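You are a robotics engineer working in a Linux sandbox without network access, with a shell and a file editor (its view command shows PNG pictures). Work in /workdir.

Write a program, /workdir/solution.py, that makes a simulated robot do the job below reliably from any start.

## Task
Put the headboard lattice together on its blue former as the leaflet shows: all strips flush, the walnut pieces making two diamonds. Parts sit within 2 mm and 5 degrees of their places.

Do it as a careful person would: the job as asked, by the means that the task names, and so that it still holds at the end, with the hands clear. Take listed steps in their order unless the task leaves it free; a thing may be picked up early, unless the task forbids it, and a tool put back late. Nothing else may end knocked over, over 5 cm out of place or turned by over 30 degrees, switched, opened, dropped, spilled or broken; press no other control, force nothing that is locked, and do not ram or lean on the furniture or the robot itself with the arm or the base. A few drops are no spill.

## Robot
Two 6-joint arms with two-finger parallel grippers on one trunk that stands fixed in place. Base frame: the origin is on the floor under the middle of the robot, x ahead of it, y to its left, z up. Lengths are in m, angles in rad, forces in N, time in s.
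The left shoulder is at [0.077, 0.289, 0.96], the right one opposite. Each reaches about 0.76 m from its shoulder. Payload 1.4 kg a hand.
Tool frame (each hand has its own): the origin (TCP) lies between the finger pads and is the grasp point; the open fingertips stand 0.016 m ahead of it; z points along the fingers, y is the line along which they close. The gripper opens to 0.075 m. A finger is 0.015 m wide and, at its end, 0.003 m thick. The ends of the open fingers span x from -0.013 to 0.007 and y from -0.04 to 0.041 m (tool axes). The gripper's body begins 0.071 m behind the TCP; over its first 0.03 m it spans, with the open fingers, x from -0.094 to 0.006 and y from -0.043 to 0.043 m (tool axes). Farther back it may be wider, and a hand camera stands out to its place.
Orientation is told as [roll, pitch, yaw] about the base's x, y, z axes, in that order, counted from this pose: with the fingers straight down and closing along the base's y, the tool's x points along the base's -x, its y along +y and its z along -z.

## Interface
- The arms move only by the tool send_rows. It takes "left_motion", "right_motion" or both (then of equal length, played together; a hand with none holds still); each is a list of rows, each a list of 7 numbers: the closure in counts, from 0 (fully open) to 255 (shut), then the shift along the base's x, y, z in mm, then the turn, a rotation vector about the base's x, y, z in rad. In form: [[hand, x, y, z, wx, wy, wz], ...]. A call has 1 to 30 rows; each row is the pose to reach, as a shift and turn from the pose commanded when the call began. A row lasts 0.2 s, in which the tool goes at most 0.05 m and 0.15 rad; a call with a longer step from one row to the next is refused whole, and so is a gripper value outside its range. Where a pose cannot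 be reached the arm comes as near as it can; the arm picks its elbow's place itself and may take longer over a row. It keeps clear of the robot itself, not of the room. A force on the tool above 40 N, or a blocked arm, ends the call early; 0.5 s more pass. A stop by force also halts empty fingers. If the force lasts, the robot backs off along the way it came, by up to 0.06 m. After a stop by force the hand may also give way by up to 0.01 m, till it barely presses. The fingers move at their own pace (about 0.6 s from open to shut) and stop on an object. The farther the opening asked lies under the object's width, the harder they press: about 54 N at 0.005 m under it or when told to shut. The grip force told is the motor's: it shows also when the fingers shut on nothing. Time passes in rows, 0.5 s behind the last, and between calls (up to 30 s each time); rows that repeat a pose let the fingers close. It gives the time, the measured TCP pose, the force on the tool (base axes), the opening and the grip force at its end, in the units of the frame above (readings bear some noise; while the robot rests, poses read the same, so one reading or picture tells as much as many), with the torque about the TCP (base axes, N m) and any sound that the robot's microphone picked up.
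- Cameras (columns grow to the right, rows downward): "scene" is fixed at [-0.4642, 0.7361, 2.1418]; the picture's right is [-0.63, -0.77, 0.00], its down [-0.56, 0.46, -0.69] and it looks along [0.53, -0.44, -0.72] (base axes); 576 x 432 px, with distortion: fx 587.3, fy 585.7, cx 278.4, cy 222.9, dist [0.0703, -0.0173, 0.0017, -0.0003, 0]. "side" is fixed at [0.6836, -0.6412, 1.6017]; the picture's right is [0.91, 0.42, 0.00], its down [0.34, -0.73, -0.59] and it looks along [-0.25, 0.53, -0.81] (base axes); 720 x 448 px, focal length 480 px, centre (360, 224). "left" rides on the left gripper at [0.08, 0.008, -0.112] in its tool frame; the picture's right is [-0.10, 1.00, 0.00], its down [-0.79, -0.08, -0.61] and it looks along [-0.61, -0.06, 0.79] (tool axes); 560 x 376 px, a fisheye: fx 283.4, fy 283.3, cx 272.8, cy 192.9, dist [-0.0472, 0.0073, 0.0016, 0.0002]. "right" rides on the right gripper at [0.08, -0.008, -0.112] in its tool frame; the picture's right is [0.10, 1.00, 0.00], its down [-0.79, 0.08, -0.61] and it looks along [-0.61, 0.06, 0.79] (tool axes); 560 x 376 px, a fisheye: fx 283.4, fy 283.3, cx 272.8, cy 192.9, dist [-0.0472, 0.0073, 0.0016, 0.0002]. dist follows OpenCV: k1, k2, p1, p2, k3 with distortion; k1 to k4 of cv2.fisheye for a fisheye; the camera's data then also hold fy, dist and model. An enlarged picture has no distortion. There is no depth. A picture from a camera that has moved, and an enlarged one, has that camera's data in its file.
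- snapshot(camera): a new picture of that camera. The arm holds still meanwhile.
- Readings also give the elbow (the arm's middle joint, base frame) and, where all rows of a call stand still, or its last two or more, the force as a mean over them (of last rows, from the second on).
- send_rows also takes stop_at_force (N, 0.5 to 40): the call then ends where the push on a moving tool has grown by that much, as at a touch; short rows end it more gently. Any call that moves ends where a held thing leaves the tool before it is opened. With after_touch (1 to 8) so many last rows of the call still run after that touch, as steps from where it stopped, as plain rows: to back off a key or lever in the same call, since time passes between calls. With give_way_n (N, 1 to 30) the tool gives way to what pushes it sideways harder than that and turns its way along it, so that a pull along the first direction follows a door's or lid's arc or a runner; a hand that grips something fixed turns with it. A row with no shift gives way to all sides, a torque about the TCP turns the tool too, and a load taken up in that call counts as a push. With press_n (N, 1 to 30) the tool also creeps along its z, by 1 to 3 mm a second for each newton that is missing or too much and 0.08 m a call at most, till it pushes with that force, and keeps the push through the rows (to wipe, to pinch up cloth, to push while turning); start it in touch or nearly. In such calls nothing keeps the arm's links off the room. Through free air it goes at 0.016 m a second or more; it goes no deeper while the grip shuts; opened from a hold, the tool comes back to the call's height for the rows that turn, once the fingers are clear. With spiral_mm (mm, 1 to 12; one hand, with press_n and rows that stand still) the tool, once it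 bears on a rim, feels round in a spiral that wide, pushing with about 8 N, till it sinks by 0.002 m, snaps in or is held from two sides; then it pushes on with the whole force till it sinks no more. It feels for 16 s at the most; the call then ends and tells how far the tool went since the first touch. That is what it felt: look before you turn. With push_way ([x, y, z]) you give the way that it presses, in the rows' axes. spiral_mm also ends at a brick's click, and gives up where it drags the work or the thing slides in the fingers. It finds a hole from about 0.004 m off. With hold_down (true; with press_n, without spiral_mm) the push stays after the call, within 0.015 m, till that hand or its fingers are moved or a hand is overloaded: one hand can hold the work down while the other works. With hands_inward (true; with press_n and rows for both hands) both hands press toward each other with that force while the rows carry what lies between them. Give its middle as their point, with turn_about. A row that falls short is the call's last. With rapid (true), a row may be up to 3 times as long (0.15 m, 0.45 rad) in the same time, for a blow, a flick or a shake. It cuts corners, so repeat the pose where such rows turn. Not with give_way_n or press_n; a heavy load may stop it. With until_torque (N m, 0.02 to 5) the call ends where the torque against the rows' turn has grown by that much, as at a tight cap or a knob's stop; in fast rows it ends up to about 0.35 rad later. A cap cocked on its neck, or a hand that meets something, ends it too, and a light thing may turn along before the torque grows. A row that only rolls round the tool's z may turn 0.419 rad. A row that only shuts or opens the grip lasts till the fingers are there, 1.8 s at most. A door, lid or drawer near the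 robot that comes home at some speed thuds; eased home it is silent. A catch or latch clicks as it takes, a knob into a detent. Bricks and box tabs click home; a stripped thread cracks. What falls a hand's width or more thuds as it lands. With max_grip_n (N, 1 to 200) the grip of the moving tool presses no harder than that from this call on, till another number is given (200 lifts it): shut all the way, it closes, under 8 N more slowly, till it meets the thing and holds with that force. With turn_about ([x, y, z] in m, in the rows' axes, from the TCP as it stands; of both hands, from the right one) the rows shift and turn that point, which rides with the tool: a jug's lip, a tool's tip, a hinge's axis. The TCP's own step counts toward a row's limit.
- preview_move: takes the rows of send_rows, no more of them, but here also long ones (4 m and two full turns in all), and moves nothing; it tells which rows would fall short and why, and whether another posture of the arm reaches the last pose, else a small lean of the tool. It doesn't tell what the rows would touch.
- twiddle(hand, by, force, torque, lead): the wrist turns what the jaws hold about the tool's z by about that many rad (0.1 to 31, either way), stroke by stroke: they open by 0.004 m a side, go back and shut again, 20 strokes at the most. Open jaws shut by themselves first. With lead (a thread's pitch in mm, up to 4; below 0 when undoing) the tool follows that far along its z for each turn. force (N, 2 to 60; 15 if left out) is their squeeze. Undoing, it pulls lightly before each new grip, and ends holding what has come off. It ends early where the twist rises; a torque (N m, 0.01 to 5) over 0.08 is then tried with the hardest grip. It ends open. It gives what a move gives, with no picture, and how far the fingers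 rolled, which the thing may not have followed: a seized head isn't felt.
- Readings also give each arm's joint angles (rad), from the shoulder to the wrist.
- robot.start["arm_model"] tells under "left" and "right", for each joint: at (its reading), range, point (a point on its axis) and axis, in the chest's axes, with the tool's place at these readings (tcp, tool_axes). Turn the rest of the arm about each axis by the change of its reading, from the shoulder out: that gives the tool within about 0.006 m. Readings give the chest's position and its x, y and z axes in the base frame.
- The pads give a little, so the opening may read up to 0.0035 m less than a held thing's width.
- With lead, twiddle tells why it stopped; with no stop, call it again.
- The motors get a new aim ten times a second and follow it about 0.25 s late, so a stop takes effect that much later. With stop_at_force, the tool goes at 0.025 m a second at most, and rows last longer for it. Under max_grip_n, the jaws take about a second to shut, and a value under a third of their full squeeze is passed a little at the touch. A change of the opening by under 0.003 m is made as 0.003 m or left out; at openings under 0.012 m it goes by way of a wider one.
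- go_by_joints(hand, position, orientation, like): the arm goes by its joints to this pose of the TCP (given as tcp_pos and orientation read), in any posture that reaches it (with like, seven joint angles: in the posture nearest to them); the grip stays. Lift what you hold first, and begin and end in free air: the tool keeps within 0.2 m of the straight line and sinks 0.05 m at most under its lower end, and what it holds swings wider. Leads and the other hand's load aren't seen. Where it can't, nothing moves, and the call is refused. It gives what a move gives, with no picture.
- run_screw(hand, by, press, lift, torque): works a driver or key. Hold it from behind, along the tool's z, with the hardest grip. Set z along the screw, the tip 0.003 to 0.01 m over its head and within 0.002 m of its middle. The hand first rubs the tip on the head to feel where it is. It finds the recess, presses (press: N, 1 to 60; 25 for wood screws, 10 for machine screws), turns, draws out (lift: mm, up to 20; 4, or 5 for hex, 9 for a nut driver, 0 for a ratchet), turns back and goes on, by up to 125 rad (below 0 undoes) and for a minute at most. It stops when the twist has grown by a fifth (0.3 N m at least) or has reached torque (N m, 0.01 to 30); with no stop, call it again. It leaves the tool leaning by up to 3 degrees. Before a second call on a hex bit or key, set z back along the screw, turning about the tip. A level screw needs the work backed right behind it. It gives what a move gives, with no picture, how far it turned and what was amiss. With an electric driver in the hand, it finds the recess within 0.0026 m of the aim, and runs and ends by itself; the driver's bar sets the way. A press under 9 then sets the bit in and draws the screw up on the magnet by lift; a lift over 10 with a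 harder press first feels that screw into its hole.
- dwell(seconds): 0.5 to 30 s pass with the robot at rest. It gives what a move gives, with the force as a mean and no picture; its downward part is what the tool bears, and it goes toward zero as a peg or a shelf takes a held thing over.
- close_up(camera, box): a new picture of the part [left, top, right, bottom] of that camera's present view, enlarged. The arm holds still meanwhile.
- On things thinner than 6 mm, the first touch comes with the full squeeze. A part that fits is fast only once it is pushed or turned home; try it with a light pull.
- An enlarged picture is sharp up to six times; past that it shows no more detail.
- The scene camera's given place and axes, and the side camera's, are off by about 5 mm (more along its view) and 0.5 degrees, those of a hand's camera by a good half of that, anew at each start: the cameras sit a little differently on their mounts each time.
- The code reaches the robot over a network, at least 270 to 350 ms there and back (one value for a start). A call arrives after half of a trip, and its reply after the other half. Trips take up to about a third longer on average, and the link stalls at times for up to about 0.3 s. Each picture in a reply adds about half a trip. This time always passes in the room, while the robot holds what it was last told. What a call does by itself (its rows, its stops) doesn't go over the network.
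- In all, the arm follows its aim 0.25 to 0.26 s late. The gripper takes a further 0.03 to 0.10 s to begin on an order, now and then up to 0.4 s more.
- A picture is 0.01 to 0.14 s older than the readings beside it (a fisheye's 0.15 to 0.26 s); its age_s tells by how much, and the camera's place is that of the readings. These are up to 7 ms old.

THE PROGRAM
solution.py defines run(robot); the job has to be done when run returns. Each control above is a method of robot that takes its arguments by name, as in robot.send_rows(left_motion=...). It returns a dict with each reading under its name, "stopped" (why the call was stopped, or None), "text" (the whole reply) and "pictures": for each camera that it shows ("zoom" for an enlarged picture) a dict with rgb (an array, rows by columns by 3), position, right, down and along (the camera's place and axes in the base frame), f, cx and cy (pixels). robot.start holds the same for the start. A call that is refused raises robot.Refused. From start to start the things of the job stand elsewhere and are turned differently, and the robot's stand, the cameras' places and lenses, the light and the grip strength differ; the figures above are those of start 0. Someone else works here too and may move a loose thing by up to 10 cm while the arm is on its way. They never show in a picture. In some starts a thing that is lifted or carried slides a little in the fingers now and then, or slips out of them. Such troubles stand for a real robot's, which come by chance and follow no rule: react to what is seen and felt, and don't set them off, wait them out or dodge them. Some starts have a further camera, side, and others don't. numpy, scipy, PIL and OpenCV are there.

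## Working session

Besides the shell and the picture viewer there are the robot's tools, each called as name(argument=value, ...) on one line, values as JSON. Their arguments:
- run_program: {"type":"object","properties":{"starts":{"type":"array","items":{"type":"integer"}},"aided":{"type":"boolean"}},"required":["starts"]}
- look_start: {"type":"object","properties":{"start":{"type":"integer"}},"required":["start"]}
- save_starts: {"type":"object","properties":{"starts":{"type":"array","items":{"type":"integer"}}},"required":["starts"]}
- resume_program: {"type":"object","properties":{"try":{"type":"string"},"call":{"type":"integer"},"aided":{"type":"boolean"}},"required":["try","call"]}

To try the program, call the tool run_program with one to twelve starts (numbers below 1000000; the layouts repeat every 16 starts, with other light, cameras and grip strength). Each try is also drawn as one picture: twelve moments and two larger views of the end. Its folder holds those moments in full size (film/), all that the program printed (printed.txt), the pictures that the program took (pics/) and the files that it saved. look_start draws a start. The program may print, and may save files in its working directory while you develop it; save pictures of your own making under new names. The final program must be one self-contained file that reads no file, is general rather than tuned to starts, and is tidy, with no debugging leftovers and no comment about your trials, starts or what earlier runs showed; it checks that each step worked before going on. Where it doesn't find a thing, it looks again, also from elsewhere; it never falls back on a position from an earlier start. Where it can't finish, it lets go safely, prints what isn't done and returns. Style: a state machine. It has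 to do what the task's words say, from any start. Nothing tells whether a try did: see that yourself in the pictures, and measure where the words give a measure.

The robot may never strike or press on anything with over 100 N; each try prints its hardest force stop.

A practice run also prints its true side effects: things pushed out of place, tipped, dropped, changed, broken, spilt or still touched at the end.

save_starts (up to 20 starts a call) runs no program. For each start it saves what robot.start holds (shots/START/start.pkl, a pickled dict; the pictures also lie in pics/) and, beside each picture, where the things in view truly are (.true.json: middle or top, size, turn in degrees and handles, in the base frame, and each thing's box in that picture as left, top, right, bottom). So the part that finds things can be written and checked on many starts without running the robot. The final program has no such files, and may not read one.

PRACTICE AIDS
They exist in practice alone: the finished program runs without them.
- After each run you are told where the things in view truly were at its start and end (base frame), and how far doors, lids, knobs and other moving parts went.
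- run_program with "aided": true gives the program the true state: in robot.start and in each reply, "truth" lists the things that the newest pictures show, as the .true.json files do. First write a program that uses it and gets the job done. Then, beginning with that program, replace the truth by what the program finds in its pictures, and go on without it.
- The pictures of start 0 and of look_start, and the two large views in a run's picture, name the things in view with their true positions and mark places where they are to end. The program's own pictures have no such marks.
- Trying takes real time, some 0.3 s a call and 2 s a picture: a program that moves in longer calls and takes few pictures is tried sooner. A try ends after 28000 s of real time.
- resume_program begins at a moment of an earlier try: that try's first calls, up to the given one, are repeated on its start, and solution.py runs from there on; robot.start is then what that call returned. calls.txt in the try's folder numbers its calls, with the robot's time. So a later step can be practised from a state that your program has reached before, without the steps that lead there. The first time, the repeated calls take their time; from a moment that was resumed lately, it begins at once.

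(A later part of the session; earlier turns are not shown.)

run_program(starts=[49,50,53,55,56,57,60,61,52,54,58,59])

```text
start 49: the program ran to its end; ended at 1617 s after 682 calls; force stops 0; side effects: la brace4 is still touched; picture: runs/042_start49/film.png
truly, at the start (base frame, m): long lattice strip middle [0.4, 0.0, 0.749], turned -90.0 degrees; long lattice strip middle [0.441, 0.0, 0.749], turned -90.0 degrees; long lattice strip middle [0.482, 0.0, 0.749], turned -90.0 degrees; short lattice strip middle [0.55, 0.216, 0.749], turned -90.0 degrees; short lattice strip middle [0.55, 0.256, 0.749], turned -90.0 degrees; short lattice strip middle [0.55, 0.296, 0.749], turned -90.0 degrees; short lattice strip middle [0.55, 0.336, 0.749], turned -90.0 degrees; short lattice strip middle [0.55, 0.376, 0.749], turned -90.0 degrees; walnut diagonal middle [0.427, -0.294, 0.749], turned -89.0 degrees; walnut diagonal middle [0.616, -0.344, 0.749], turned 9.0 degrees; walnut diagonal middle [0.49, -0.296, 0.749], turned 0.0 degrees; walnut diagonal middle [0.384, -0.258, 0.749], turned -83.0 degrees; walnut diagonal middle [0.497, -0.373, 0.734], turned -4.0 degrees; walnut diagonal middle [0.448, -0.199, 0.749], turned -9.0 degrees; walnut diagonal middle [0.689, -0.225, 0.749], turned 171.0 degrees; walnut diagonal middle [0.695, -0.296, 0.749], turned 6.0 degrees
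truly, at the end (base frame, m): long lattice strip middle [0.541, 0.013, 0.774], turned -89.0 degrees; long lattice strip middle [0.401, 0.011, 0.774], turned -89.0 degrees; long lattice strip middle [0.471, 0.012, 0.774], turned -89.0 degrees; short lattice strip middle [0.47, 0.082, 0.774], turned -89.0 degrees; short lattice strip middle [0.471, 0.012, 0.774], turned -89.0 degrees; short lattice strip middle [0.472, -0.058, 0.774], turned -89.0 degrees; short lattice strip middle [0.474, -0.128, 0.774], turned -89.0 degrees; short lattice strip middle [0.469, 0.152, 0.774], turned -89.0 degrees; walnut diagonal middle [0.436, -0.024, 0.774], turned 46.0 degrees; walnut diagonal middle [0.434, 0.116, 0.774], turned 46.0 degrees; walnut diagonal middle [0.437, -0.094, 0.774], turned -44.0 degrees; walnut diagonal middle [0.508, -0.093, 0.774], turned 46.0 degrees; walnut diagonal middle [0.616, -0.37, 0.734], turned -2.0 degrees; walnut diagonal middle [0.435, 0.047, 0.774], turned -44.0 degrees; walnut diagonal middle [0.506, -0.023, 0.774], turned 135.0 degrees; walnut diagonal middle [0.506, 0.048, 0.774], turned 46.0 degrees
Could not guide the part into its place: the walnut piece does not go in
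Could not guide the part into its place: the walnut piece does not go in
Could not pick a part up: the walnut piece is not in the fingers
Could not pick a part up: the walnut piece lies otherwise than it seemed
Could not pick a part up: the walnut piece is not in the fingers
Could not pick a part up: the walnut piece is not in the fingers

start 50: the program ran to its end; ended at 1229 s after 492 calls; force stops 0; side effects: none; picture: runs/042_start50/film.png
truly, at the start (base frame, m): long lattice strip middle [0.242, -0.059, 0.749], turned 84.0 degrees; long lattice strip middle [0.291, -0.1, 0.749], turned -90.0 degrees; long lattice strip middle [0.332, -0.1, 0.749], turned -90.0 degrees; short lattice strip middle [0.4, 0.116, 0.749], turned -90.0 degrees; short lattice strip middle [0.4, 0.156, 0.749], turned -90.0 degrees; short lattice strip middle [0.4, 0.196, 0.749], turned -90.0 degrees; short lattice strip middle [0.4, 0.236, 0.749], turned -90.0 degrees; short lattice strip middle [0.4, 0.276, 0.749], turned -90.0 degrees; walnut diagonal middle [0.328, -0.326, 0.749], turned -33.0 degrees; walnut diagonal middle [0.241, -0.398, 0.749], turned -141.0 degrees; walnut diagonal middle [0.34, -0.396, 0.749], turned 0.0 degrees; walnut diagonal middle [0.264, -0.48, 0.734], turned 176.0 degrees; walnut diagonal middle [0.547, -0.458, 0.749], turned 127.0 degrees; walnut diagonal middle [0.472, -0.452, 0.749], turned -44.0 degrees; walnut diagonal middle [0.528, -0.318, 0.749], turned 176.0 degrees; walnut diagonal middle [0.233, -0.31, 0.749], turned 161.0 degrees
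truly, at the end (base frame, m): long lattice strip middle [0.391, -0.101, 0.774], turned 90.0 degrees; long lattice strip middle [0.461, -0.1, 0.774], turned -90.0 degrees; long lattice strip middle [0.531, -0.1, 0.774], turned -90.0 degrees; short lattice strip middle [0.461, -0.101, 0.774], turned -90.0 degrees; short lattice strip middle [0.461, -0.171, 0.774], turned -90.0 degrees; short lattice strip middle [0.461, -0.241, 0.774], turned -90.0 degrees; short lattice strip middle [0.461, 0.04, 0.774], turned -90.0 degrees; short lattice strip middle [0.461, -0.031, 0.774], turned -90.0 degrees; walnut diagonal middle [0.425, -0.066, 0.774], turned -45.0 degrees; walnut diagonal middle [0.496, -0.136, 0.774], turned 135.0 degrees; walnut diagonal middle [0.425, 0.004, 0.774], turned 45.0 degrees; walnut diagonal middle [0.496, 0.005, 0.774], turned 135.0 degrees; walnut diagonal middle [0.496, -0.206, 0.774], turned -134.0 degrees; walnut diagonal middle [0.425, -0.206, 0.774], turned -45.0 degrees; walnut diagonal middle [0.425, -0.136, 0.774], turned -135.0 degrees; walnut diagonal middle [0.496, -0.066, 0.774], turned -135.0 degrees

start 53: the program ran to its end; ended at 1270 s after 521 calls; force stops 0; side effects: none; picture: runs/042_start53/film.png
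truly, at the start (base frame, m): long lattice strip middle [0.3, -0.15, 0.749], turned -90.0 degrees; long lattice strip middle [0.341, -0.15, 0.749], turned -90.0 degrees; long lattice strip middle [0.382, -0.15, 0.749], turned -90.0 degrees; short lattice strip middle [0.45, 0.066, 0.749], turned -90.0 degrees; short lattice strip middle [0.45, 0.106, 0.749], turned -90.0 degrees; short lattice strip middle [0.45, 0.146, 0.749], turned -90.0 degrees; short lattice strip middle [0.468, 0.196, 0.749], turned 89.0 degrees; short lattice strip middle [0.45, 0.226, 0.749], turned -90.0 degrees; walnut diagonal middle [0.39, -0.366, 0.749], turned 0.0 degrees; walnut diagonal middle [0.39, -0.406, 0.749], turned 0.0 degrees; walnut diagonal middle [0.572, -0.45, 0.749], turned 89.0 degrees; walnut diagonal middle [0.513, -0.541, 0.745], turned 64.0 degrees; walnut diagonal middle [0.51, -0.366, 0.749], turned 0.0 degrees; walnut diagonal middle [0.466, -0.472, 0.749], turned -174.0 degrees; walnut diagonal middle [0.356, -0.464, 0.749], turned 72.0 degrees; walnut diagonal middle [0.268, -0.45, 0.74], turned 41.0 degrees
truly, at the end (base frame, m): long lattice strip middle [0.441, -0.15, 0.774], turned -90.0 degrees; long lattice strip middle [0.511, -0.15, 0.774], turned -90.0 degrees; long lattice strip middle [0.581, -0.15, 0.774], turned -90.0 degrees; short lattice strip middle [0.511, -0.08, 0.774], turned -90.0 degrees; short lattice strip middle [0.511, -0.15, 0.774], turned -90.0 degrees; short lattice strip middle [0.511, -0.009, 0.774], turned -90.0 degrees; short lattice strip middle [0.511, -0.22, 0.774], turned 90.0 degrees; short lattice strip middle [0.511, -0.29, 0.774], turned -90.0 degrees; walnut diagonal middle [0.476, -0.045, 0.774], turned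 45.0 degrees; walnut diagonal middle [0.475, -0.185, 0.774], turned 45.0 degrees; walnut diagonal middle [0.546, -0.185, 0.774], turned 135.0 degrees; walnut diagonal middle [0.546, -0.115, 0.774], turned 45.0 degrees; walnut diagonal middle [0.476, -0.115, 0.774], turned -45.0 degrees; walnut diagonal middle [0.475, -0.255, 0.774], turned 135.0 degrees; walnut diagonal middle [0.546, -0.255, 0.774], turned -135.0 degrees; walnut diagonal middle [0.547, -0.045, 0.774], turned 135.0 degrees
Could not pick a part up: the short strip is not where it was
Could not pick a part up: the walnut piece lies otherwise than it seemed

start 55: the program ran to its end; ended at 1429 s after 548 calls; force stops 0; side effects: none; picture: runs/042_start55/film.png
truly, at the start (base frame, m): long lattice strip middle [0.3, 0.0, 0.749], turned -90.0 degrees; long lattice strip middle [0.341, 0.0, 0.749], turned -90.0 degrees; long lattice strip middle [0.382, 0.0, 0.749], turned -90.0 degrees; short lattice strip middle [0.45, 0.216, 0.749], turned -90.0 degrees; short lattice strip middle [0.45, 0.256, 0.749], turned -90.0 degrees; short lattice strip middle [0.45, 0.296, 0.749], turned -90.0 degrees; short lattice strip middle [0.477, 0.333, 0.749], turned -92.0 degrees; short lattice strip middle [0.45, 0.376, 0.749], turned -90.0 degrees; walnut diagonal middle [0.444, -0.238, 0.749], turned -37.0 degrees; walnut diagonal middle [0.307, -0.254, 0.749], turned -173.0 degrees; walnut diagonal middle [0.34, -0.206, 0.749], turned 171.0 degrees; walnut diagonal middle [0.427, -0.292, 0.749], turned 175.0 degrees; walnut diagonal middle [0.365, -0.368, 0.74], turned -180.0 degrees; walnut diagonal middle [0.532, -0.388, 0.74], turned 147.0 degrees; walnut diagonal middle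 [0.591, -0.247, 0.749], turned 98.0 degrees; walnut diagonal middle [0.603, -0.363, 0.748], turned 110.0 degrees
truly, at the end (base frame, m): long lattice strip middle [0.441, 0.001, 0.774], turned -90.0 degrees; long lattice strip middle [0.511, 0.001, 0.774], turned -90.0 degrees; long lattice strip middle [0.581, 0.001, 0.774], turned -90.0 degrees; short lattice strip middle [0.511, 0.142, 0.774], turned -90.0 degrees; short lattice strip middle [0.511, -0.139, 0.774], turned -90.0 degrees; short lattice strip middle [0.511, -0.069, 0.774], turned -90.0 degrees; short lattice strip middle [0.511, 0.071, 0.774], turned -90.0 degrees; short lattice strip middle [0.511, 0.002, 0.774], turned -90.0 degrees; walnut diagonal middle [0.546, 0.036, 0.774], turned 45.0 degrees; walnut diagonal middle [0.475, -0.104, 0.774], turned 135.0 degrees; walnut diagonal middle [0.545, 0.106, 0.774], turned -46.0 degrees; walnut diagonal middle [0.546, -0.104, 0.774], turned -135.0 degrees; walnut diagonal middle [0.475, 0.036, 0.774], turned -45.0 degrees; walnut diagonal middle [0.475, -0.034, 0.774], turned -135.0 degrees; walnut diagonal middle [0.545, -0.033, 0.774], turned -45.0 degrees; walnut diagonal middle [0.475, 0.106, 0.774], turned -135.0 degrees
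Could not pick a part up: the short strip is not where it was

start 56: the program ran to its end; ended at 1451 s after 571 calls; force stops 0; side effects: none; picture: runs/042_start56/film.png
truly, at the start (base frame, m): long lattice strip middle [0.35, 0.0, 0.749], turned -90.0 degrees; long lattice strip middle [0.391, 0.0, 0.749], turned -90.0 degrees; long lattice strip middle [0.432, 0.0, 0.749], turned -90.0 degrees; short lattice strip middle [0.438, 0.207, 0.749], turned 95.0 degrees; short lattice strip middle [0.53, 0.249, 0.749], turned -86.0 degrees; short lattice strip middle [0.494, 0.284, 0.749], turned 90.0 degrees; short lattice strip middle [0.5, 0.336, 0.749], turned -90.0 degrees; short lattice strip middle [0.5, 0.376, 0.749], turned -90.0 degrees; walnut diagonal middle [0.444, -0.38, 0.734], turned 167.0 degrees; walnut diagonal middle [0.618, -0.388, 0.74], turned 145.0 degrees; walnut diagonal middle [0.356, -0.326, 0.749], turned 74.0 degrees; walnut diagonal middle [0.644, -0.307, 0.749], turned 120.0 degrees; walnut diagonal middle [0.355, -0.235, 0.749], turned -13.0 degrees; walnut diagonal middle [0.491, -0.237, 0.749], turned 88.0 degrees; walnut diagonal middle [0.458, -0.28, 0.749], turned 85.0 degrees; walnut diagonal middle [0.557, -0.292, 0.749], turned -107.0 degrees
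truly, at the end (base frame, m): long lattice strip middle [0.639, 0.001, 0.774], turned -89.0 degrees; long lattice strip middle [0.499, -0.001, 0.774], turned -89.0 degrees; long lattice strip middle [0.569, 0.0, 0.774], turned -89.0 degrees; short lattice strip middle [0.571, -0.14, 0.774], turned 91.0 degrees; short lattice strip middle [0.568, 0.07, 0.774], turned -89.0 degrees; short lattice strip middle [0.569, 0.0, 0.774], turned 91.0 degrees; short lattice strip middle [0.57, -0.07, 0.774], turned -89.0 degrees; short lattice strip middle [0.567, 0.14, 0.774], turned -89.0 degrees; walnut diagonal middle [0.602, 0.105, 0.774], turned -45.0 degrees; walnut diagonal middle [0.605, -0.105, 0.774], turned -134.0 degrees; walnut diagonal middle [0.532, 0.104, 0.774], turned 47.0 degrees; walnut diagonal middle [0.603, 0.035, 0.774], turned -134.0 degrees; walnut diagonal middle [0.604, -0.035, 0.774], turned 136.0 degrees; walnut diagonal middle [0.534, -0.036, 0.774], turned -134.0 degrees; walnut diagonal middle [0.533, 0.034, 0.774], turned -45.0 degrees; walnut diagonal middle [0.535, -0.106, 0.774], turned 135.0 degrees
Could not pick a part up: the walnut piece is not in the fingers

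start 57: the program ran to its end; ended at 1434 s after 584 calls; force stops 0; side effects: none; picture: runs/042_start57/film.png
truly, at the start (base frame, m): long lattice strip middle [0.35, -0.1, 0.749], turned -90.0 degrees; long lattice strip middle [0.391, -0.1, 0.749], turned -90.0 degrees; long lattice strip middle [0.432, -0.1, 0.749], turned -90.0 degrees; short lattice strip middle [0.462, 0.107, 0.749], turned 95.0 degrees; short lattice strip middle [0.446, 0.163, 0.749], turned -85.0 degrees; short lattice strip middle [0.5, 0.196, 0.749], turned -90.0 degrees; short lattice strip middle [0.5, 0.236, 0.749], turned -90.0 degrees; short lattice strip middle [0.53, 0.275, 0.749], turned 94.0 degrees; walnut diagonal middle [0.469, -0.387, 0.749], turned 35.0 degrees; walnut diagonal middle [0.536, -0.349, 0.749], turned -93.0 degrees; walnut diagonal middle [0.737, -0.402, 0.74], turned -40.0 degrees; walnut diagonal middle [0.338, -0.439, 0.749], turned -143.0 degrees; walnut diagonal middle [0.341, -0.373, 0.749], turned 153.0 degrees; walnut diagonal middle [0.654, -0.394, 0.749], turned -75.0 degrees; walnut diagonal middle [0.338, -0.313, 0.749], turned 29.0 degrees; walnut diagonal middle [0.441, -0.476, 0.734], turned 175.0 degrees
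truly, at the end (base frame, m): long lattice strip middle [0.634, -0.107, 0.774], turned -89.0 degrees; long lattice strip middle [0.494, -0.11, 0.774], turned -89.0 degrees; long lattice strip middle [0.564, -0.108, 0.774], turned -89.0 degrees; short lattice strip middle [0.564, -0.109, 0.774], turned 91.0 degrees; short lattice strip middle [0.561, 0.032, 0.774], turned -89.0 degrees; short lattice strip middle [0.565, -0.178, 0.774], turned -89.0 degrees; short lattice strip middle [0.566, -0.248, 0.774], turned -89.0 degrees; short lattice strip middle [0.562, -0.039, 0.774], turned 91.0 degrees; walnut diagonal middle [0.599, -0.143, 0.774], turned -44.0 degrees; walnut diagonal middle [0.53, -0.214, 0.774], turned 135.0 degrees; walnut diagonal middle [0.596, -0.003, 0.774], turned -45.0 degrees; walnut diagonal middle [0.528, -0.074, 0.774], turned 136.0 degrees; walnut diagonal middle [0.529, -0.144, 0.774], turned -134.0 degrees; walnut diagonal middle [0.6, -0.212, 0.774], turned 47.0 degrees; walnut diagonal middle [0.526, -0.004, 0.774], turned 47.0 degrees; walnut diagonal middle [0.598, -0.073, 0.774], turned 47.0 degrees
Could not pick a part up: the short strip is not where it was
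Could not pick a part up: the walnut piece lies otherwise than it seemed
Could not pick a part up: the walnut piece is not in the fingers

start 60: the program ran to its end; ended at 1516 s after 625 calls; force stops 0; side effects: none; picture: runs/042_start60/film.png
truly, at the start (base frame, m): long lattice strip middle [0.4, 0.05, 0.749], turned -90.0 degrees; long lattice strip middle [0.441, 0.05, 0.749], turned -90.0 degrees; long lattice strip middle [0.482, 0.05, 0.749], turned -90.0 degrees; short lattice strip middle [0.55, 0.266, 0.749], turned -90.0 degrees; short lattice strip middle [0.55, 0.306, 0.749], turned -90.0 degrees; short lattice strip middle [0.55, 0.346, 0.749], turned -90.0 degrees; short lattice strip middle [0.55, 0.386, 0.749], turned -90.0 degrees; short lattice strip middle [0.55, 0.426, 0.749], turned -90.0 degrees; walnut diagonal middle [0.428, -0.135, 0.749], turned 0.0 degrees; walnut diagonal middle [0.502, -0.185, 0.749], turned 43.0 degrees; walnut diagonal middle [0.558, -0.197, 0.749], turned 92.0 degrees; walnut diagonal middle [0.426, -0.244, 0.749], turned 91.0 degrees; walnut diagonal middle [0.615, -0.2, 0.749], turned 47.0 degrees; walnut diagonal middle [0.703, -0.189, 0.749], turned 45.0 degrees; walnut diagonal middle [0.652, -0.29, 0.749], turned 37.0 degrees; walnut diagonal middle [0.555, -0.286, 0.749], turned 29.0 degrees
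truly, at the end (base frame, m): long lattice strip middle [0.686, 0.072, 0.774], turned -89.0 degrees; long lattice strip middle [0.546, 0.07, 0.774], turned -89.0 degrees; long lattice strip middle [0.616, 0.071, 0.774], turned -89.0 degrees; short lattice strip middle [0.617, 0.001, 0.774], turned -89.0 degrees; short lattice strip middle [0.615, 0.071, 0.774], turned -89.0 degrees; short lattice strip middle [0.614, 0.14, 0.774], turned -89.0 degrees; short lattice strip middle [0.613, 0.211, 0.774], turned -89.0 degrees; short lattice strip middle [0.618, -0.069, 0.774], turned -89.0 degrees; walnut diagonal middle [0.58, 0.105, 0.774], turned -44.0 degrees; walnut diagonal middle [0.581, 0.035, 0.774], turned 46.0 degrees; walnut diagonal middle [0.648, 0.176, 0.774], turned 135.0 degrees; walnut diagonal middle [0.578, 0.175, 0.774], turned 47.0 degrees; walnut diagonal middle [0.652, -0.034, 0.774], turned 46.0 degrees; walnut diagonal middle [0.651, 0.036, 0.774], turned -45.0 degrees; walnut diagonal middle [0.65, 0.106, 0.774], turned 46.0 degrees; walnut diagonal middle [0.582, -0.035, 0.774], turned -45.0 degrees
Could not guide the part into its place: the walnut piece does not go in
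Could not guide the part into its place: the walnut piece does not go in

start 61: the program ran to its end; ended at 1609 s after 665 calls; force stops 0; side effects: none; picture: runs/042_start61/film.png
truly, at the start (base frame, m): long lattice strip middle [0.359, -0.309, 0.749], turned 89.0 degrees; long lattice strip middle [0.391, -0.1, 0.749], turned -90.0 degrees; long lattice strip middle [0.432, -0.1, 0.749], turned -90.0 degrees; short lattice strip middle [0.5, 0.116, 0.749], turned -90.0 degrees; short lattice strip middle [0.5, 0.156, 0.749], turned -90.0 degrees; short lattice strip middle [0.5, 0.196, 0.749], turned -90.0 degrees; short lattice strip middle [0.53, 0.241, 0.749], turned -88.0 degrees; short lattice strip middle [0.5, 0.276, 0.749], turned -90.0 degrees; walnut diagonal middle [0.44, -0.316, 0.749], turned 0.0 degrees; walnut diagonal middle [0.506, -0.348, 0.749], turned -169.0 degrees; walnut diagonal middle [0.43, -0.419, 0.749], turned -174.0 degrees; walnut diagonal middle [0.51, -0.472, 0.734], turned 2.0 degrees; walnut diagonal middle [0.584, -0.375, 0.749], turned -78.0 degrees; walnut diagonal middle [0.653, -0.351, 0.749], turned 136.0 degrees; walnut diagonal middle [0.66, -0.46, 0.743], turned 81.0 degrees; walnut diagonal middle [0.56, -0.436, 0.749], turned 0.0 degrees
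truly, at the end (base frame, m): long lattice strip middle [0.63, -0.099, 0.774], turned 90.0 degrees; long lattice strip middle [0.49, -0.099, 0.774], turned -90.0 degrees; long lattice strip middle [0.56, -0.099, 0.774], turned -90.0 degrees; short lattice strip middle [0.559, -0.169, 0.774], turned -90.0 degrees; short lattice strip middle [0.559, -0.239, 0.774], turned -90.0 degrees; short lattice strip middle [0.56, -0.029, 0.774], turned -90.0 degrees; short lattice strip middle [0.56, -0.099, 0.774], turned -90.0 degrees; short lattice strip middle [0.56, 0.041, 0.774], turned -90.0 degrees; walnut diagonal middle [0.524, -0.134, 0.774], turned 45.0 degrees; walnut diagonal middle [0.525, -0.064, 0.774], turned -45.0 degrees; walnut diagonal middle [0.525, 0.006, 0.774], turned -134.0 degrees; walnut diagonal middle [0.594, -0.134, 0.774], turned -46.0 degrees; walnut diagonal middle [0.593, -0.204, 0.774], turned 45.0 degrees; walnut diagonal middle [0.595, -0.064, 0.774], turned -135.0 degrees; walnut diagonal middle [0.595, 0.006, 0.774], turned -46.0 degrees; walnut diagonal middle [0.524, -0.203, 0.774], turned -46.0 degrees
Could not pick a part up: the walnut piece lies otherwise than it seemed

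start 52: the program ran to its end; ended at 1432 s after 583 calls; force stops 0; side effects: none; picture: runs/042_start52/film.png
truly, at the start (base frame, m): long lattice strip middle [0.4, -0.1, 0.749], turned -90.0 degrees; long lattice strip middle [0.441, -0.1, 0.749], turned -90.0 degrees; long lattice strip middle [0.482, -0.1, 0.749], turned -90.0 degrees; short lattice strip middle [0.508, 0.11, 0.749], turned 84.0 degrees; short lattice strip middle [0.55, 0.156, 0.749], turned -90.0 degrees; short lattice strip middle [0.55, 0.196, 0.749], turned -90.0 degrees; short lattice strip middle [0.55, 0.236, 0.749], turned -90.0 degrees; short lattice strip middle [0.55, 0.276, 0.749], turned -90.0 degrees; walnut diagonal middle [0.482, -0.359, 0.749], turned 125.0 degrees; walnut diagonal middle [0.698, -0.448, 0.749], turned 93.0 degrees; walnut diagonal middle [0.409, -0.427, 0.749], turned -16.0 degrees; walnut diagonal middle [0.383, -0.317, 0.749], turned -146.0 degrees; walnut diagonal middle [0.535, -0.359, 0.749], turned 87.0 degrees; walnut diagonal middle [0.61, -0.356, 0.749], turned 0.0 degrees; walnut diagonal middle [0.525, -0.458, 0.749], turned -177.0 degrees; walnut diagonal middle [0.695, -0.341, 0.749], turned 110.0 degrees
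truly, at the end (base frame, m): long lattice strip middle [0.686, -0.105, 0.774], turned -91.0 degrees; long lattice strip middle [0.546, -0.102, 0.774], turned -91.0 degrees; long lattice strip middle [0.616, -0.104, 0.774], turned -91.0 degrees; short lattice strip middle [0.618, 0.036, 0.774], turned 89.0 degrees; short lattice strip middle [0.615, -0.104, 0.774], turned -91.0 degrees; short lattice strip middle [0.617, -0.034, 0.774], turned -91.0 degrees; short lattice strip middle [0.614, -0.174, 0.774], turned -91.0 degrees; short lattice strip middle [0.612, -0.244, 0.774], turned -91.0 degrees; walnut diagonal middle [0.648, -0.209, 0.774], turned -135.0 degrees; walnut diagonal middle [0.652, 0.0, 0.774], turned 133.0 degrees; walnut diagonal middle [0.581, -0.068, 0.774], turned -47.0 degrees; walnut diagonal middle [0.582, 0.002, 0.774], turned -135.0 degrees; walnut diagonal middle [0.578, -0.208, 0.774], turned -47.0 degrees; walnut diagonal middle [0.649, -0.14, 0.774], turned -47.0 degrees; walnut diagonal middle [0.579, -0.138, 0.774], turned -136.0 degrees; walnut diagonal middle [0.651, -0.07, 0.774], turned -136.0 degrees

start 54: the program ran to its end; ended at 1448 s after 603 calls; force stops 0; side effects: none; picture: runs/042_start54/film.png
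truly, at the start (base frame, m): long lattice strip middle [0.35, 0.05, 0.749], turned -90.0 degrees; long lattice strip middle [0.391, 0.05, 0.749], turned -90.0 degrees; long lattice strip middle [0.432, 0.05, 0.749], turned -90.0 degrees; short lattice strip middle [0.5, 0.266, 0.749], turned -90.0 degrees; short lattice strip middle [0.5, 0.306, 0.749], turned -90.0 degrees; short lattice strip middle [0.5, 0.346, 0.749], turned -90.0 degrees; short lattice strip middle [0.5, 0.386, 0.749], turned -90.0 degrees; short lattice strip middle [0.5, 0.426, 0.749], turned -90.0 degrees; walnut diagonal middle [0.377, -0.177, 0.749], turned 5.0 degrees; walnut diagonal middle [0.588, -0.17, 0.749], turned 4.0 degrees; walnut diagonal middle [0.353, -0.262, 0.749], turned -71.0 degrees; walnut diagonal middle [0.471, -0.29, 0.749], turned 67.0 degrees; walnut diagonal middle [0.566, -0.256, 0.749], turned -38.0 degrees; walnut diagonal middle [0.56, -0.206, 0.749], turned 0.0 degrees; walnut diagonal middle [0.561, -0.324, 0.74], turned 165.0 degrees; walnut diagonal middle [0.646, -0.254, 0.749], turned 103.0 degrees
truly, at the end (base frame, m): long lattice strip middle [0.64, 0.05, 0.774], turned -89.0 degrees; long lattice strip middle [0.5, 0.047, 0.774], turned -89.0 degrees; long lattice strip middle [0.57, 0.049, 0.774], turned -89.0 degrees; short lattice strip middle [0.573, -0.091, 0.774], turned 91.0 degrees; short lattice strip middle [0.568, 0.118, 0.774], turned -89.0 degrees; short lattice strip middle [0.571, -0.021, 0.774], turned -89.0 degrees; short lattice strip middle [0.57, 0.049, 0.774], turned -89.0 degrees; short lattice strip middle [0.566, 0.189, 0.774], turned -89.0 degrees; walnut diagonal middle [0.535, 0.013, 0.774], turned 47.0 degrees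; walnut diagonal middle [0.604, 0.084, 0.774], turned 46.0 degrees; walnut diagonal middle [0.534, 0.083, 0.774], turned -44.0 degrees; walnut diagonal middle [0.607, -0.056, 0.774], turned 47.0 degrees; walnut diagonal middle [0.537, -0.057, 0.774], turned -44.0 degrees; walnut diagonal middle [0.532, 0.153, 0.774], turned 47.0 degrees; walnut diagonal middle [0.605, 0.015, 0.774], turned 136.0 degrees; walnut diagonal middle [0.602, 0.154, 0.774], turned 135.0 degrees
Could not guide the part into its place: the left arm was stopped: stopped in row 8 (left hand): the held thing left the tool; the commanded pose is now the measured one
Could not guide the part into its place: the walnut piece does not go in

start 58: the program ran to its end; ended at 1272 s after 514 calls; force stops 0; side effects: none; picture: runs/042_start58/film.png
truly, at the start (base frame, m): long lattice strip middle [0.25, -0.05, 0.749], turned -90.0 degrees; long lattice strip middle [0.291, -0.05, 0.749], turned -90.0 degrees; long lattice strip middle [0.332, -0.05, 0.749], turned -90.0 degrees; short lattice strip middle [0.4, 0.166, 0.749], turned -90.0 degrees; short lattice strip middle [0.4, 0.206, 0.749], turned -90.0 degrees; short lattice strip middle [0.4, 0.246, 0.749], turned -90.0 degrees; short lattice strip middle [0.332, 0.289, 0.749], turned 97.0 degrees; short lattice strip middle [0.4, 0.326, 0.749], turned -90.0 degrees; walnut diagonal middle [0.302, -0.392, 0.749], turned 97.0 degrees; walnut diagonal middle [0.48, -0.424, 0.74], turned -7.0 degrees; walnut diagonal middle [0.238, -0.348, 0.749], turned 173.0 degrees; walnut diagonal middle [0.345, -0.358, 0.749], turned 72.0 degrees; walnut diagonal middle [0.268, -0.279, 0.749], turned -86.0 degrees;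 walnut diagonal middle [0.51, -0.285, 0.749], turned -86.0 degrees; walnut diagonal middle [0.387, -0.339, 0.749], turned -102.0 degrees; walnut diagonal middle [0.444, -0.252, 0.749], turned -177.0 degrees
truly, at the end (base frame, m): long lattice strip middle [0.391, -0.051, 0.774], turned -90.0 degrees; long lattice strip middle [0.461, -0.05, 0.774], turned -90.0 degrees; long lattice strip middle [0.531, -0.05, 0.774], turned -90.0 degrees; short lattice strip middle [0.461, 0.09, 0.774], turned -90.0 degrees; short lattice strip middle [0.461, -0.121, 0.774], turned -90.0 degrees; short lattice strip middle [0.461, -0.191, 0.774], turned -90.0 degrees; short lattice strip middle [0.461, 0.019, 0.774], turned 90.0 degrees; short lattice strip middle [0.461, -0.051, 0.774], turned -90.0 degrees; walnut diagonal middle [0.496, -0.156, 0.774], turned -134.0 degrees; walnut diagonal middle [0.426, -0.086, 0.774], turned 45.0 degrees; walnut diagonal middle [0.495, 0.055, 0.774], turned -46.0 degrees; walnut diagonal middle [0.426, 0.055, 0.774], turned 45.0 degrees; walnut diagonal middle [0.496, -0.086, 0.774], turned -45.0 degrees; walnut diagonal middle [0.426, -0.156, 0.774], turned -45.0 degrees; walnut diagonal middle [0.426, -0.015, 0.774], turned -45.0 degrees; walnut diagonal middle [0.496, -0.016, 0.774], turned -134.0 degrees

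start 59: the program ran to its end; ended at 1750 s after 727 calls; force stops 0; side effects: none; picture: runs/042_start59/film.png
truly, at the start (base frame, m): long lattice strip middle [0.404, -0.215, 0.749], turned 87.0 degrees; long lattice strip middle [0.441, -0.05, 0.749], turned -90.0 degrees; long lattice strip middle [0.482, -0.05, 0.749], turned -90.0 degrees; short lattice strip middle [0.55, 0.166, 0.749], turned -90.0 degrees; short lattice strip middle [0.55, 0.206, 0.749], turned -90.0 degrees; short lattice strip middle [0.55, 0.246, 0.749], turned -90.0 degrees; short lattice strip middle [0.55, 0.286, 0.749], turned -90.0 degrees; short lattice strip middle [0.55, 0.326, 0.749], turned -90.0 degrees; walnut diagonal middle [0.49, -0.266, 0.749], turned 0.0 degrees; walnut diagonal middle [0.49, -0.306, 0.749], turned 0.0 degrees; walnut diagonal middle [0.49, -0.346, 0.749], turned 0.0 degrees; walnut diagonal middle [0.486, -0.431, 0.74], turned -179.0 degrees; walnut diagonal middle [0.619, -0.271, 0.749], turned 20.0 degrees; walnut diagonal middle [0.61, -0.306, 0.749], turned 0.0 degrees; walnut diagonal middle [0.61, -0.346, 0.749], turned 0.0 degrees; walnut diagonal middle [0.651, -0.43, 0.739], turned -146.0 degrees
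truly, at the end (base frame, m): long lattice strip middle [0.676, -0.041, 0.774], turned 92.0 degrees; long lattice strip middle [0.536, -0.046, 0.774], turned -88.0 degrees; long lattice strip middle [0.606, -0.043, 0.774], turned -88.0 degrees; short lattice strip middle [0.606, -0.043, 0.774], turned -88.0 degrees; short lattice strip middle [0.603, 0.027, 0.774], turned -88.0 degrees; short lattice strip middle [0.611, -0.183, 0.774], turned -88.0 degrees; short lattice strip middle [0.601, 0.097, 0.774], turned -88.0 degrees; short lattice strip middle [0.608, -0.113, 0.774], turned -88.0 degrees; walnut diagonal middle [0.642, -0.077, 0.774], turned -43.0 degrees; walnut diagonal middle [0.572, -0.079, 0.774], turned 47.0 degrees; walnut diagonal middle [0.639, -0.007, 0.774], turned 48.0 degrees; walnut diagonal middle [0.644, -0.147, 0.774], turned -132.0 degrees; walnut diagonal middle [0.569, -0.01, 0.774], turned -43.0 degrees; walnut diagonal middle [0.567, 0.06, 0.774], turned 48.0 degrees; walnut diagonal middle [0.574, -0.149, 0.774], turned -44.0 degrees; walnut diagonal middle [0.637, 0.063, 0.774], turned -44.0 degrees
Could not guide the part into its place: the walnut piece does not go in
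Could not guide the part into its place: the walnut piece does not go in
Could not guide the part into its place: the walnut piece does not go in
Could not guide the part into its place: the walnut piece does not go in
Could not guide the part into its place: the walnut piece does not go in
```

```bash
cd /workdir && cat dev/tr.py | head -30; python dev/tr.py 042:59 14 "does not go in" | cut -c1-170
```

```text
import sys,glob,re
# tr.py run[:start] [before] [pattern]
nb=int(sys.argv[2]) if len(sys.argv)>2 else 5; pat=sys.argv[3] if len(sys.argv)>3 else ''
for d in sorted(glob.glob('/workdir/runs/'+(sys.argv[1].replace(':','_start') if ':' in sys.argv[1] else sys.argv[1]+'_*'))):
    L=[l.rstrip() for l in open(d+'/out.txt') if 'found' not in l]; print('==',d.split('/')[-1]); last=-1
    for i,l in enumerate(L):
        if ('TROUBLE' in l or 'Traceback' in l) and re.search(pat,l):
            for j in range(max(i-nb,last+1),i+1): print(re.sub(' +',' ',L[j])[:130])
            last=i; print()
== 042_start59
#325 place walnut piece at x -35, y -105 [0. 0.5] q 0.84 0.81
#325 CHOOSE 0.1s walnut piece [472 -313 747 y0 up1.0] along 0 dir [ 0.1 0. -1. ]
#325 PICK right t758
#327 part q 0.86 1.7 0.7 -3.9 | -0.8 -3.7 -0.8
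#330 part q 0.75 2.6 1.3 -1.2 | -0.0 -1.3 0.0
#334 took w 7.1 -2.0 0.0 -2.6 | 0.0 -0.2 0.0
#336 SEAT right t777 walnut piece at x -35, y -35
#338 look x -9.4 A -6.7 51.8 B -9.6 52.1 r 0.2 q 0.53 0.83 dF [-2.8 5. -0.2] dH -0.9 0.1 4.4 | 0.2 -0.3 -0.1
#341 play x-10.2 A 0.8 16.7 B -1.3 15.8 r 0.2 f 0.6 0.2 3.2
#342 play x -8.9 A 1.3 14.1 B -0.9 19.7 r -2.3 f -0.5 -0.8 6.0
#343 play x -4.1 A -1.7 12.5 B -4.1 19.5 r -3.5 f -2.7 -0.6 3.9
#344 play x -3.8 A -2.2 15.9 B -2.4 17.6 r -1.1 f 3.8 1.2 6.5
#345 play x -4.1 A -1.2 18.3 B -1.5 17.4 r -0.5 f 3.8 1.0 7.1
#346 play x -2.0 A -0.7 31.2 B -1.5 30.2 r -0.5 f -0.3 0.0 -1.0
#346 TROUBLE in seat : the walnut piece does not go in

#346 RECOVER right t812
#348 SEAT right t814 walnut piece at x -35, y -35
#350 look x-13.3 A 0.1 48.3 B -1.6 49.4 r 0.5 q 0.78 0.89 dF [ 0.3 -0.3 -0.1] dH -0.0 0.0 0.3 | -0.0 0.2 -0.1
#353 play x-10.6 A -0.7 21.7 B -2.9 21.4 r -0.1 f 2.0 -0.7 3.3
#354 play x-12.8 A -0.6 14.5 B -3.1 21.1 r -2.5 f -1.6 0.4 2.6
#355 play x -1.6 A -1.2 12.8 B -3.3 19.4 r -3.1 f -2.6 0.5 3.3
#356 play x -1.9 A -2.2 16.2 B -2.5 17.8 r -0.7 f 2.0 -0.2 6.1
#357 play x -1.9 A -2.0 18.3 B -2.5 17.3 r -0.5 f 3.0 -0.5 7.3
#358 play x 0.9 A -2.1 32.3 B -2.8 31.4 r -0.6 f -1.5 0.6 -1.2
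#358 TROUBLE in seat : the walnut piece does not go in

#358 RECOVER right t846
#360 SEAT right t847 walnut piece at x -35, y -35
#362 look x -9.4 A 4.5 49.4 B 2.2 48.2 r -0.0 q 0.83 0.88 dF [ 0.9 -2.4 0.1] dH -0.3 0.1 -0.0 | 0.2 0.1 -0.2
#365 play x-11.3 A -1.0 22.6 B -2.8 22.1 r -0.0 f 1.1 -0.1 5.4
#366 play x-10.4 A -2.2 13.9 B -4.4 20.4 r -3.0 f -3.8 0.8 0.7
#367 play x 17.2 A -5.5 18.6 B -7.3 20.1 r -3.8 f 1.2 -0.2 0.0
#368 play x 13.5 A -6.9 34.5 B -8.5 35.4 r -4.0 f 0.3 -0.1 -1.0
#368 TROUBLE in seat : the walnut piece does not go in

#457 place walnut piece at x -35, y 35 [ 0.1 -0.9] q 0.92 0.92
#457 CHOOSE 0.1s walnut piece [591 -313 747 y0 up1.0] along 0 dir [ 0.3 0. -0.9]
#457 PICK right t1068
#459 part q 0.77 0.1 0.4 0.8 | 0.1 -0.7 -0.1
#462 part q 0.72 3.2 -0.1 -0.5 | -0.4 1.0 -0.8
#465 took w 6.9 -1.3 0.0 0.1 | 0.0 0.0 0.0
#467 SEAT right t1086 walnut piece at x -35, y 105
#469 look x-11.9 A -7.1 48.3 B -9.5 49.8 r -0.6 q 0.84 0.84 dF [-1.8 4.6 0.4] dH 0.0 0.0 0.0 | -0.1 0.0 0.1
#472 play x-10.0 A 1.0 19.7 B -0.9 18.9 r 0.1 f 0.2 -0.2 2.9
#473 play x-11.9 A 0.1 14.4 B -2.2 21.3 r -2.7 f -2.8 -0.3 3.9
#474 play x -7.1 A 0.3 12.5 B -1.9 20.3 r -3.0 f -2.0 -0.3 3.1
#475 play x -3.9 A -0.9 15.8 B -1.2 18.4 r -0.9 f 5.0 0.3 5.3
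#476 play x -4.5 A -0.9 18.4 B -1.2 17.8 r -0.6 f 3.1 0.3 5.7
#477 play x -2.1 A -0.5 31.6 B -0.8 30.9 r -0.6 f -4.3 -0.1 -0.6
#477 TROUBLE in seat : the walnut piece does not go in

#477 RECOVER right t1121
#479 SEAT right t1122 walnut piece at x -35, y 105
#481 look x-14.2 A 0.2 47.5 B -0.7 48.4 r 1.0 q 0.83 0.85 dF [ 0.1 -0.1 1. ] dH -0.0 0.0 0.0 | -0.2 -0.0 -0.0
#484 play x -9.1 A -1.2 19.8 B -3.3 18.9 r -0.2 f 4.1 -0.6 1.6
#485 play x-10.5 A -1.3 13.9 B -3.3 20.4 r -3.2 f -2.5 0.5 3.1
#486 play x -2.6 A -2.1 12.3 B -4.1 19.4 r -3.4 f -2.9 0.1 2.3
#487 play x -2.1 A -2.7 16.3 B -2.8 18.0 r -0.9 f 4.8 -0.2 4.7
#488 play x -2.1 A -2.3 18.0 B -2.5 17.3 r -0.7 f 3.0 -0.4 5.4
#489 play x 0.9 A -2.1 32.2 B -2.2 31.2 r -0.7 f -1.9 0.4 -0.9
#489 TROUBLE in seat : the walnut piece does not go in
```

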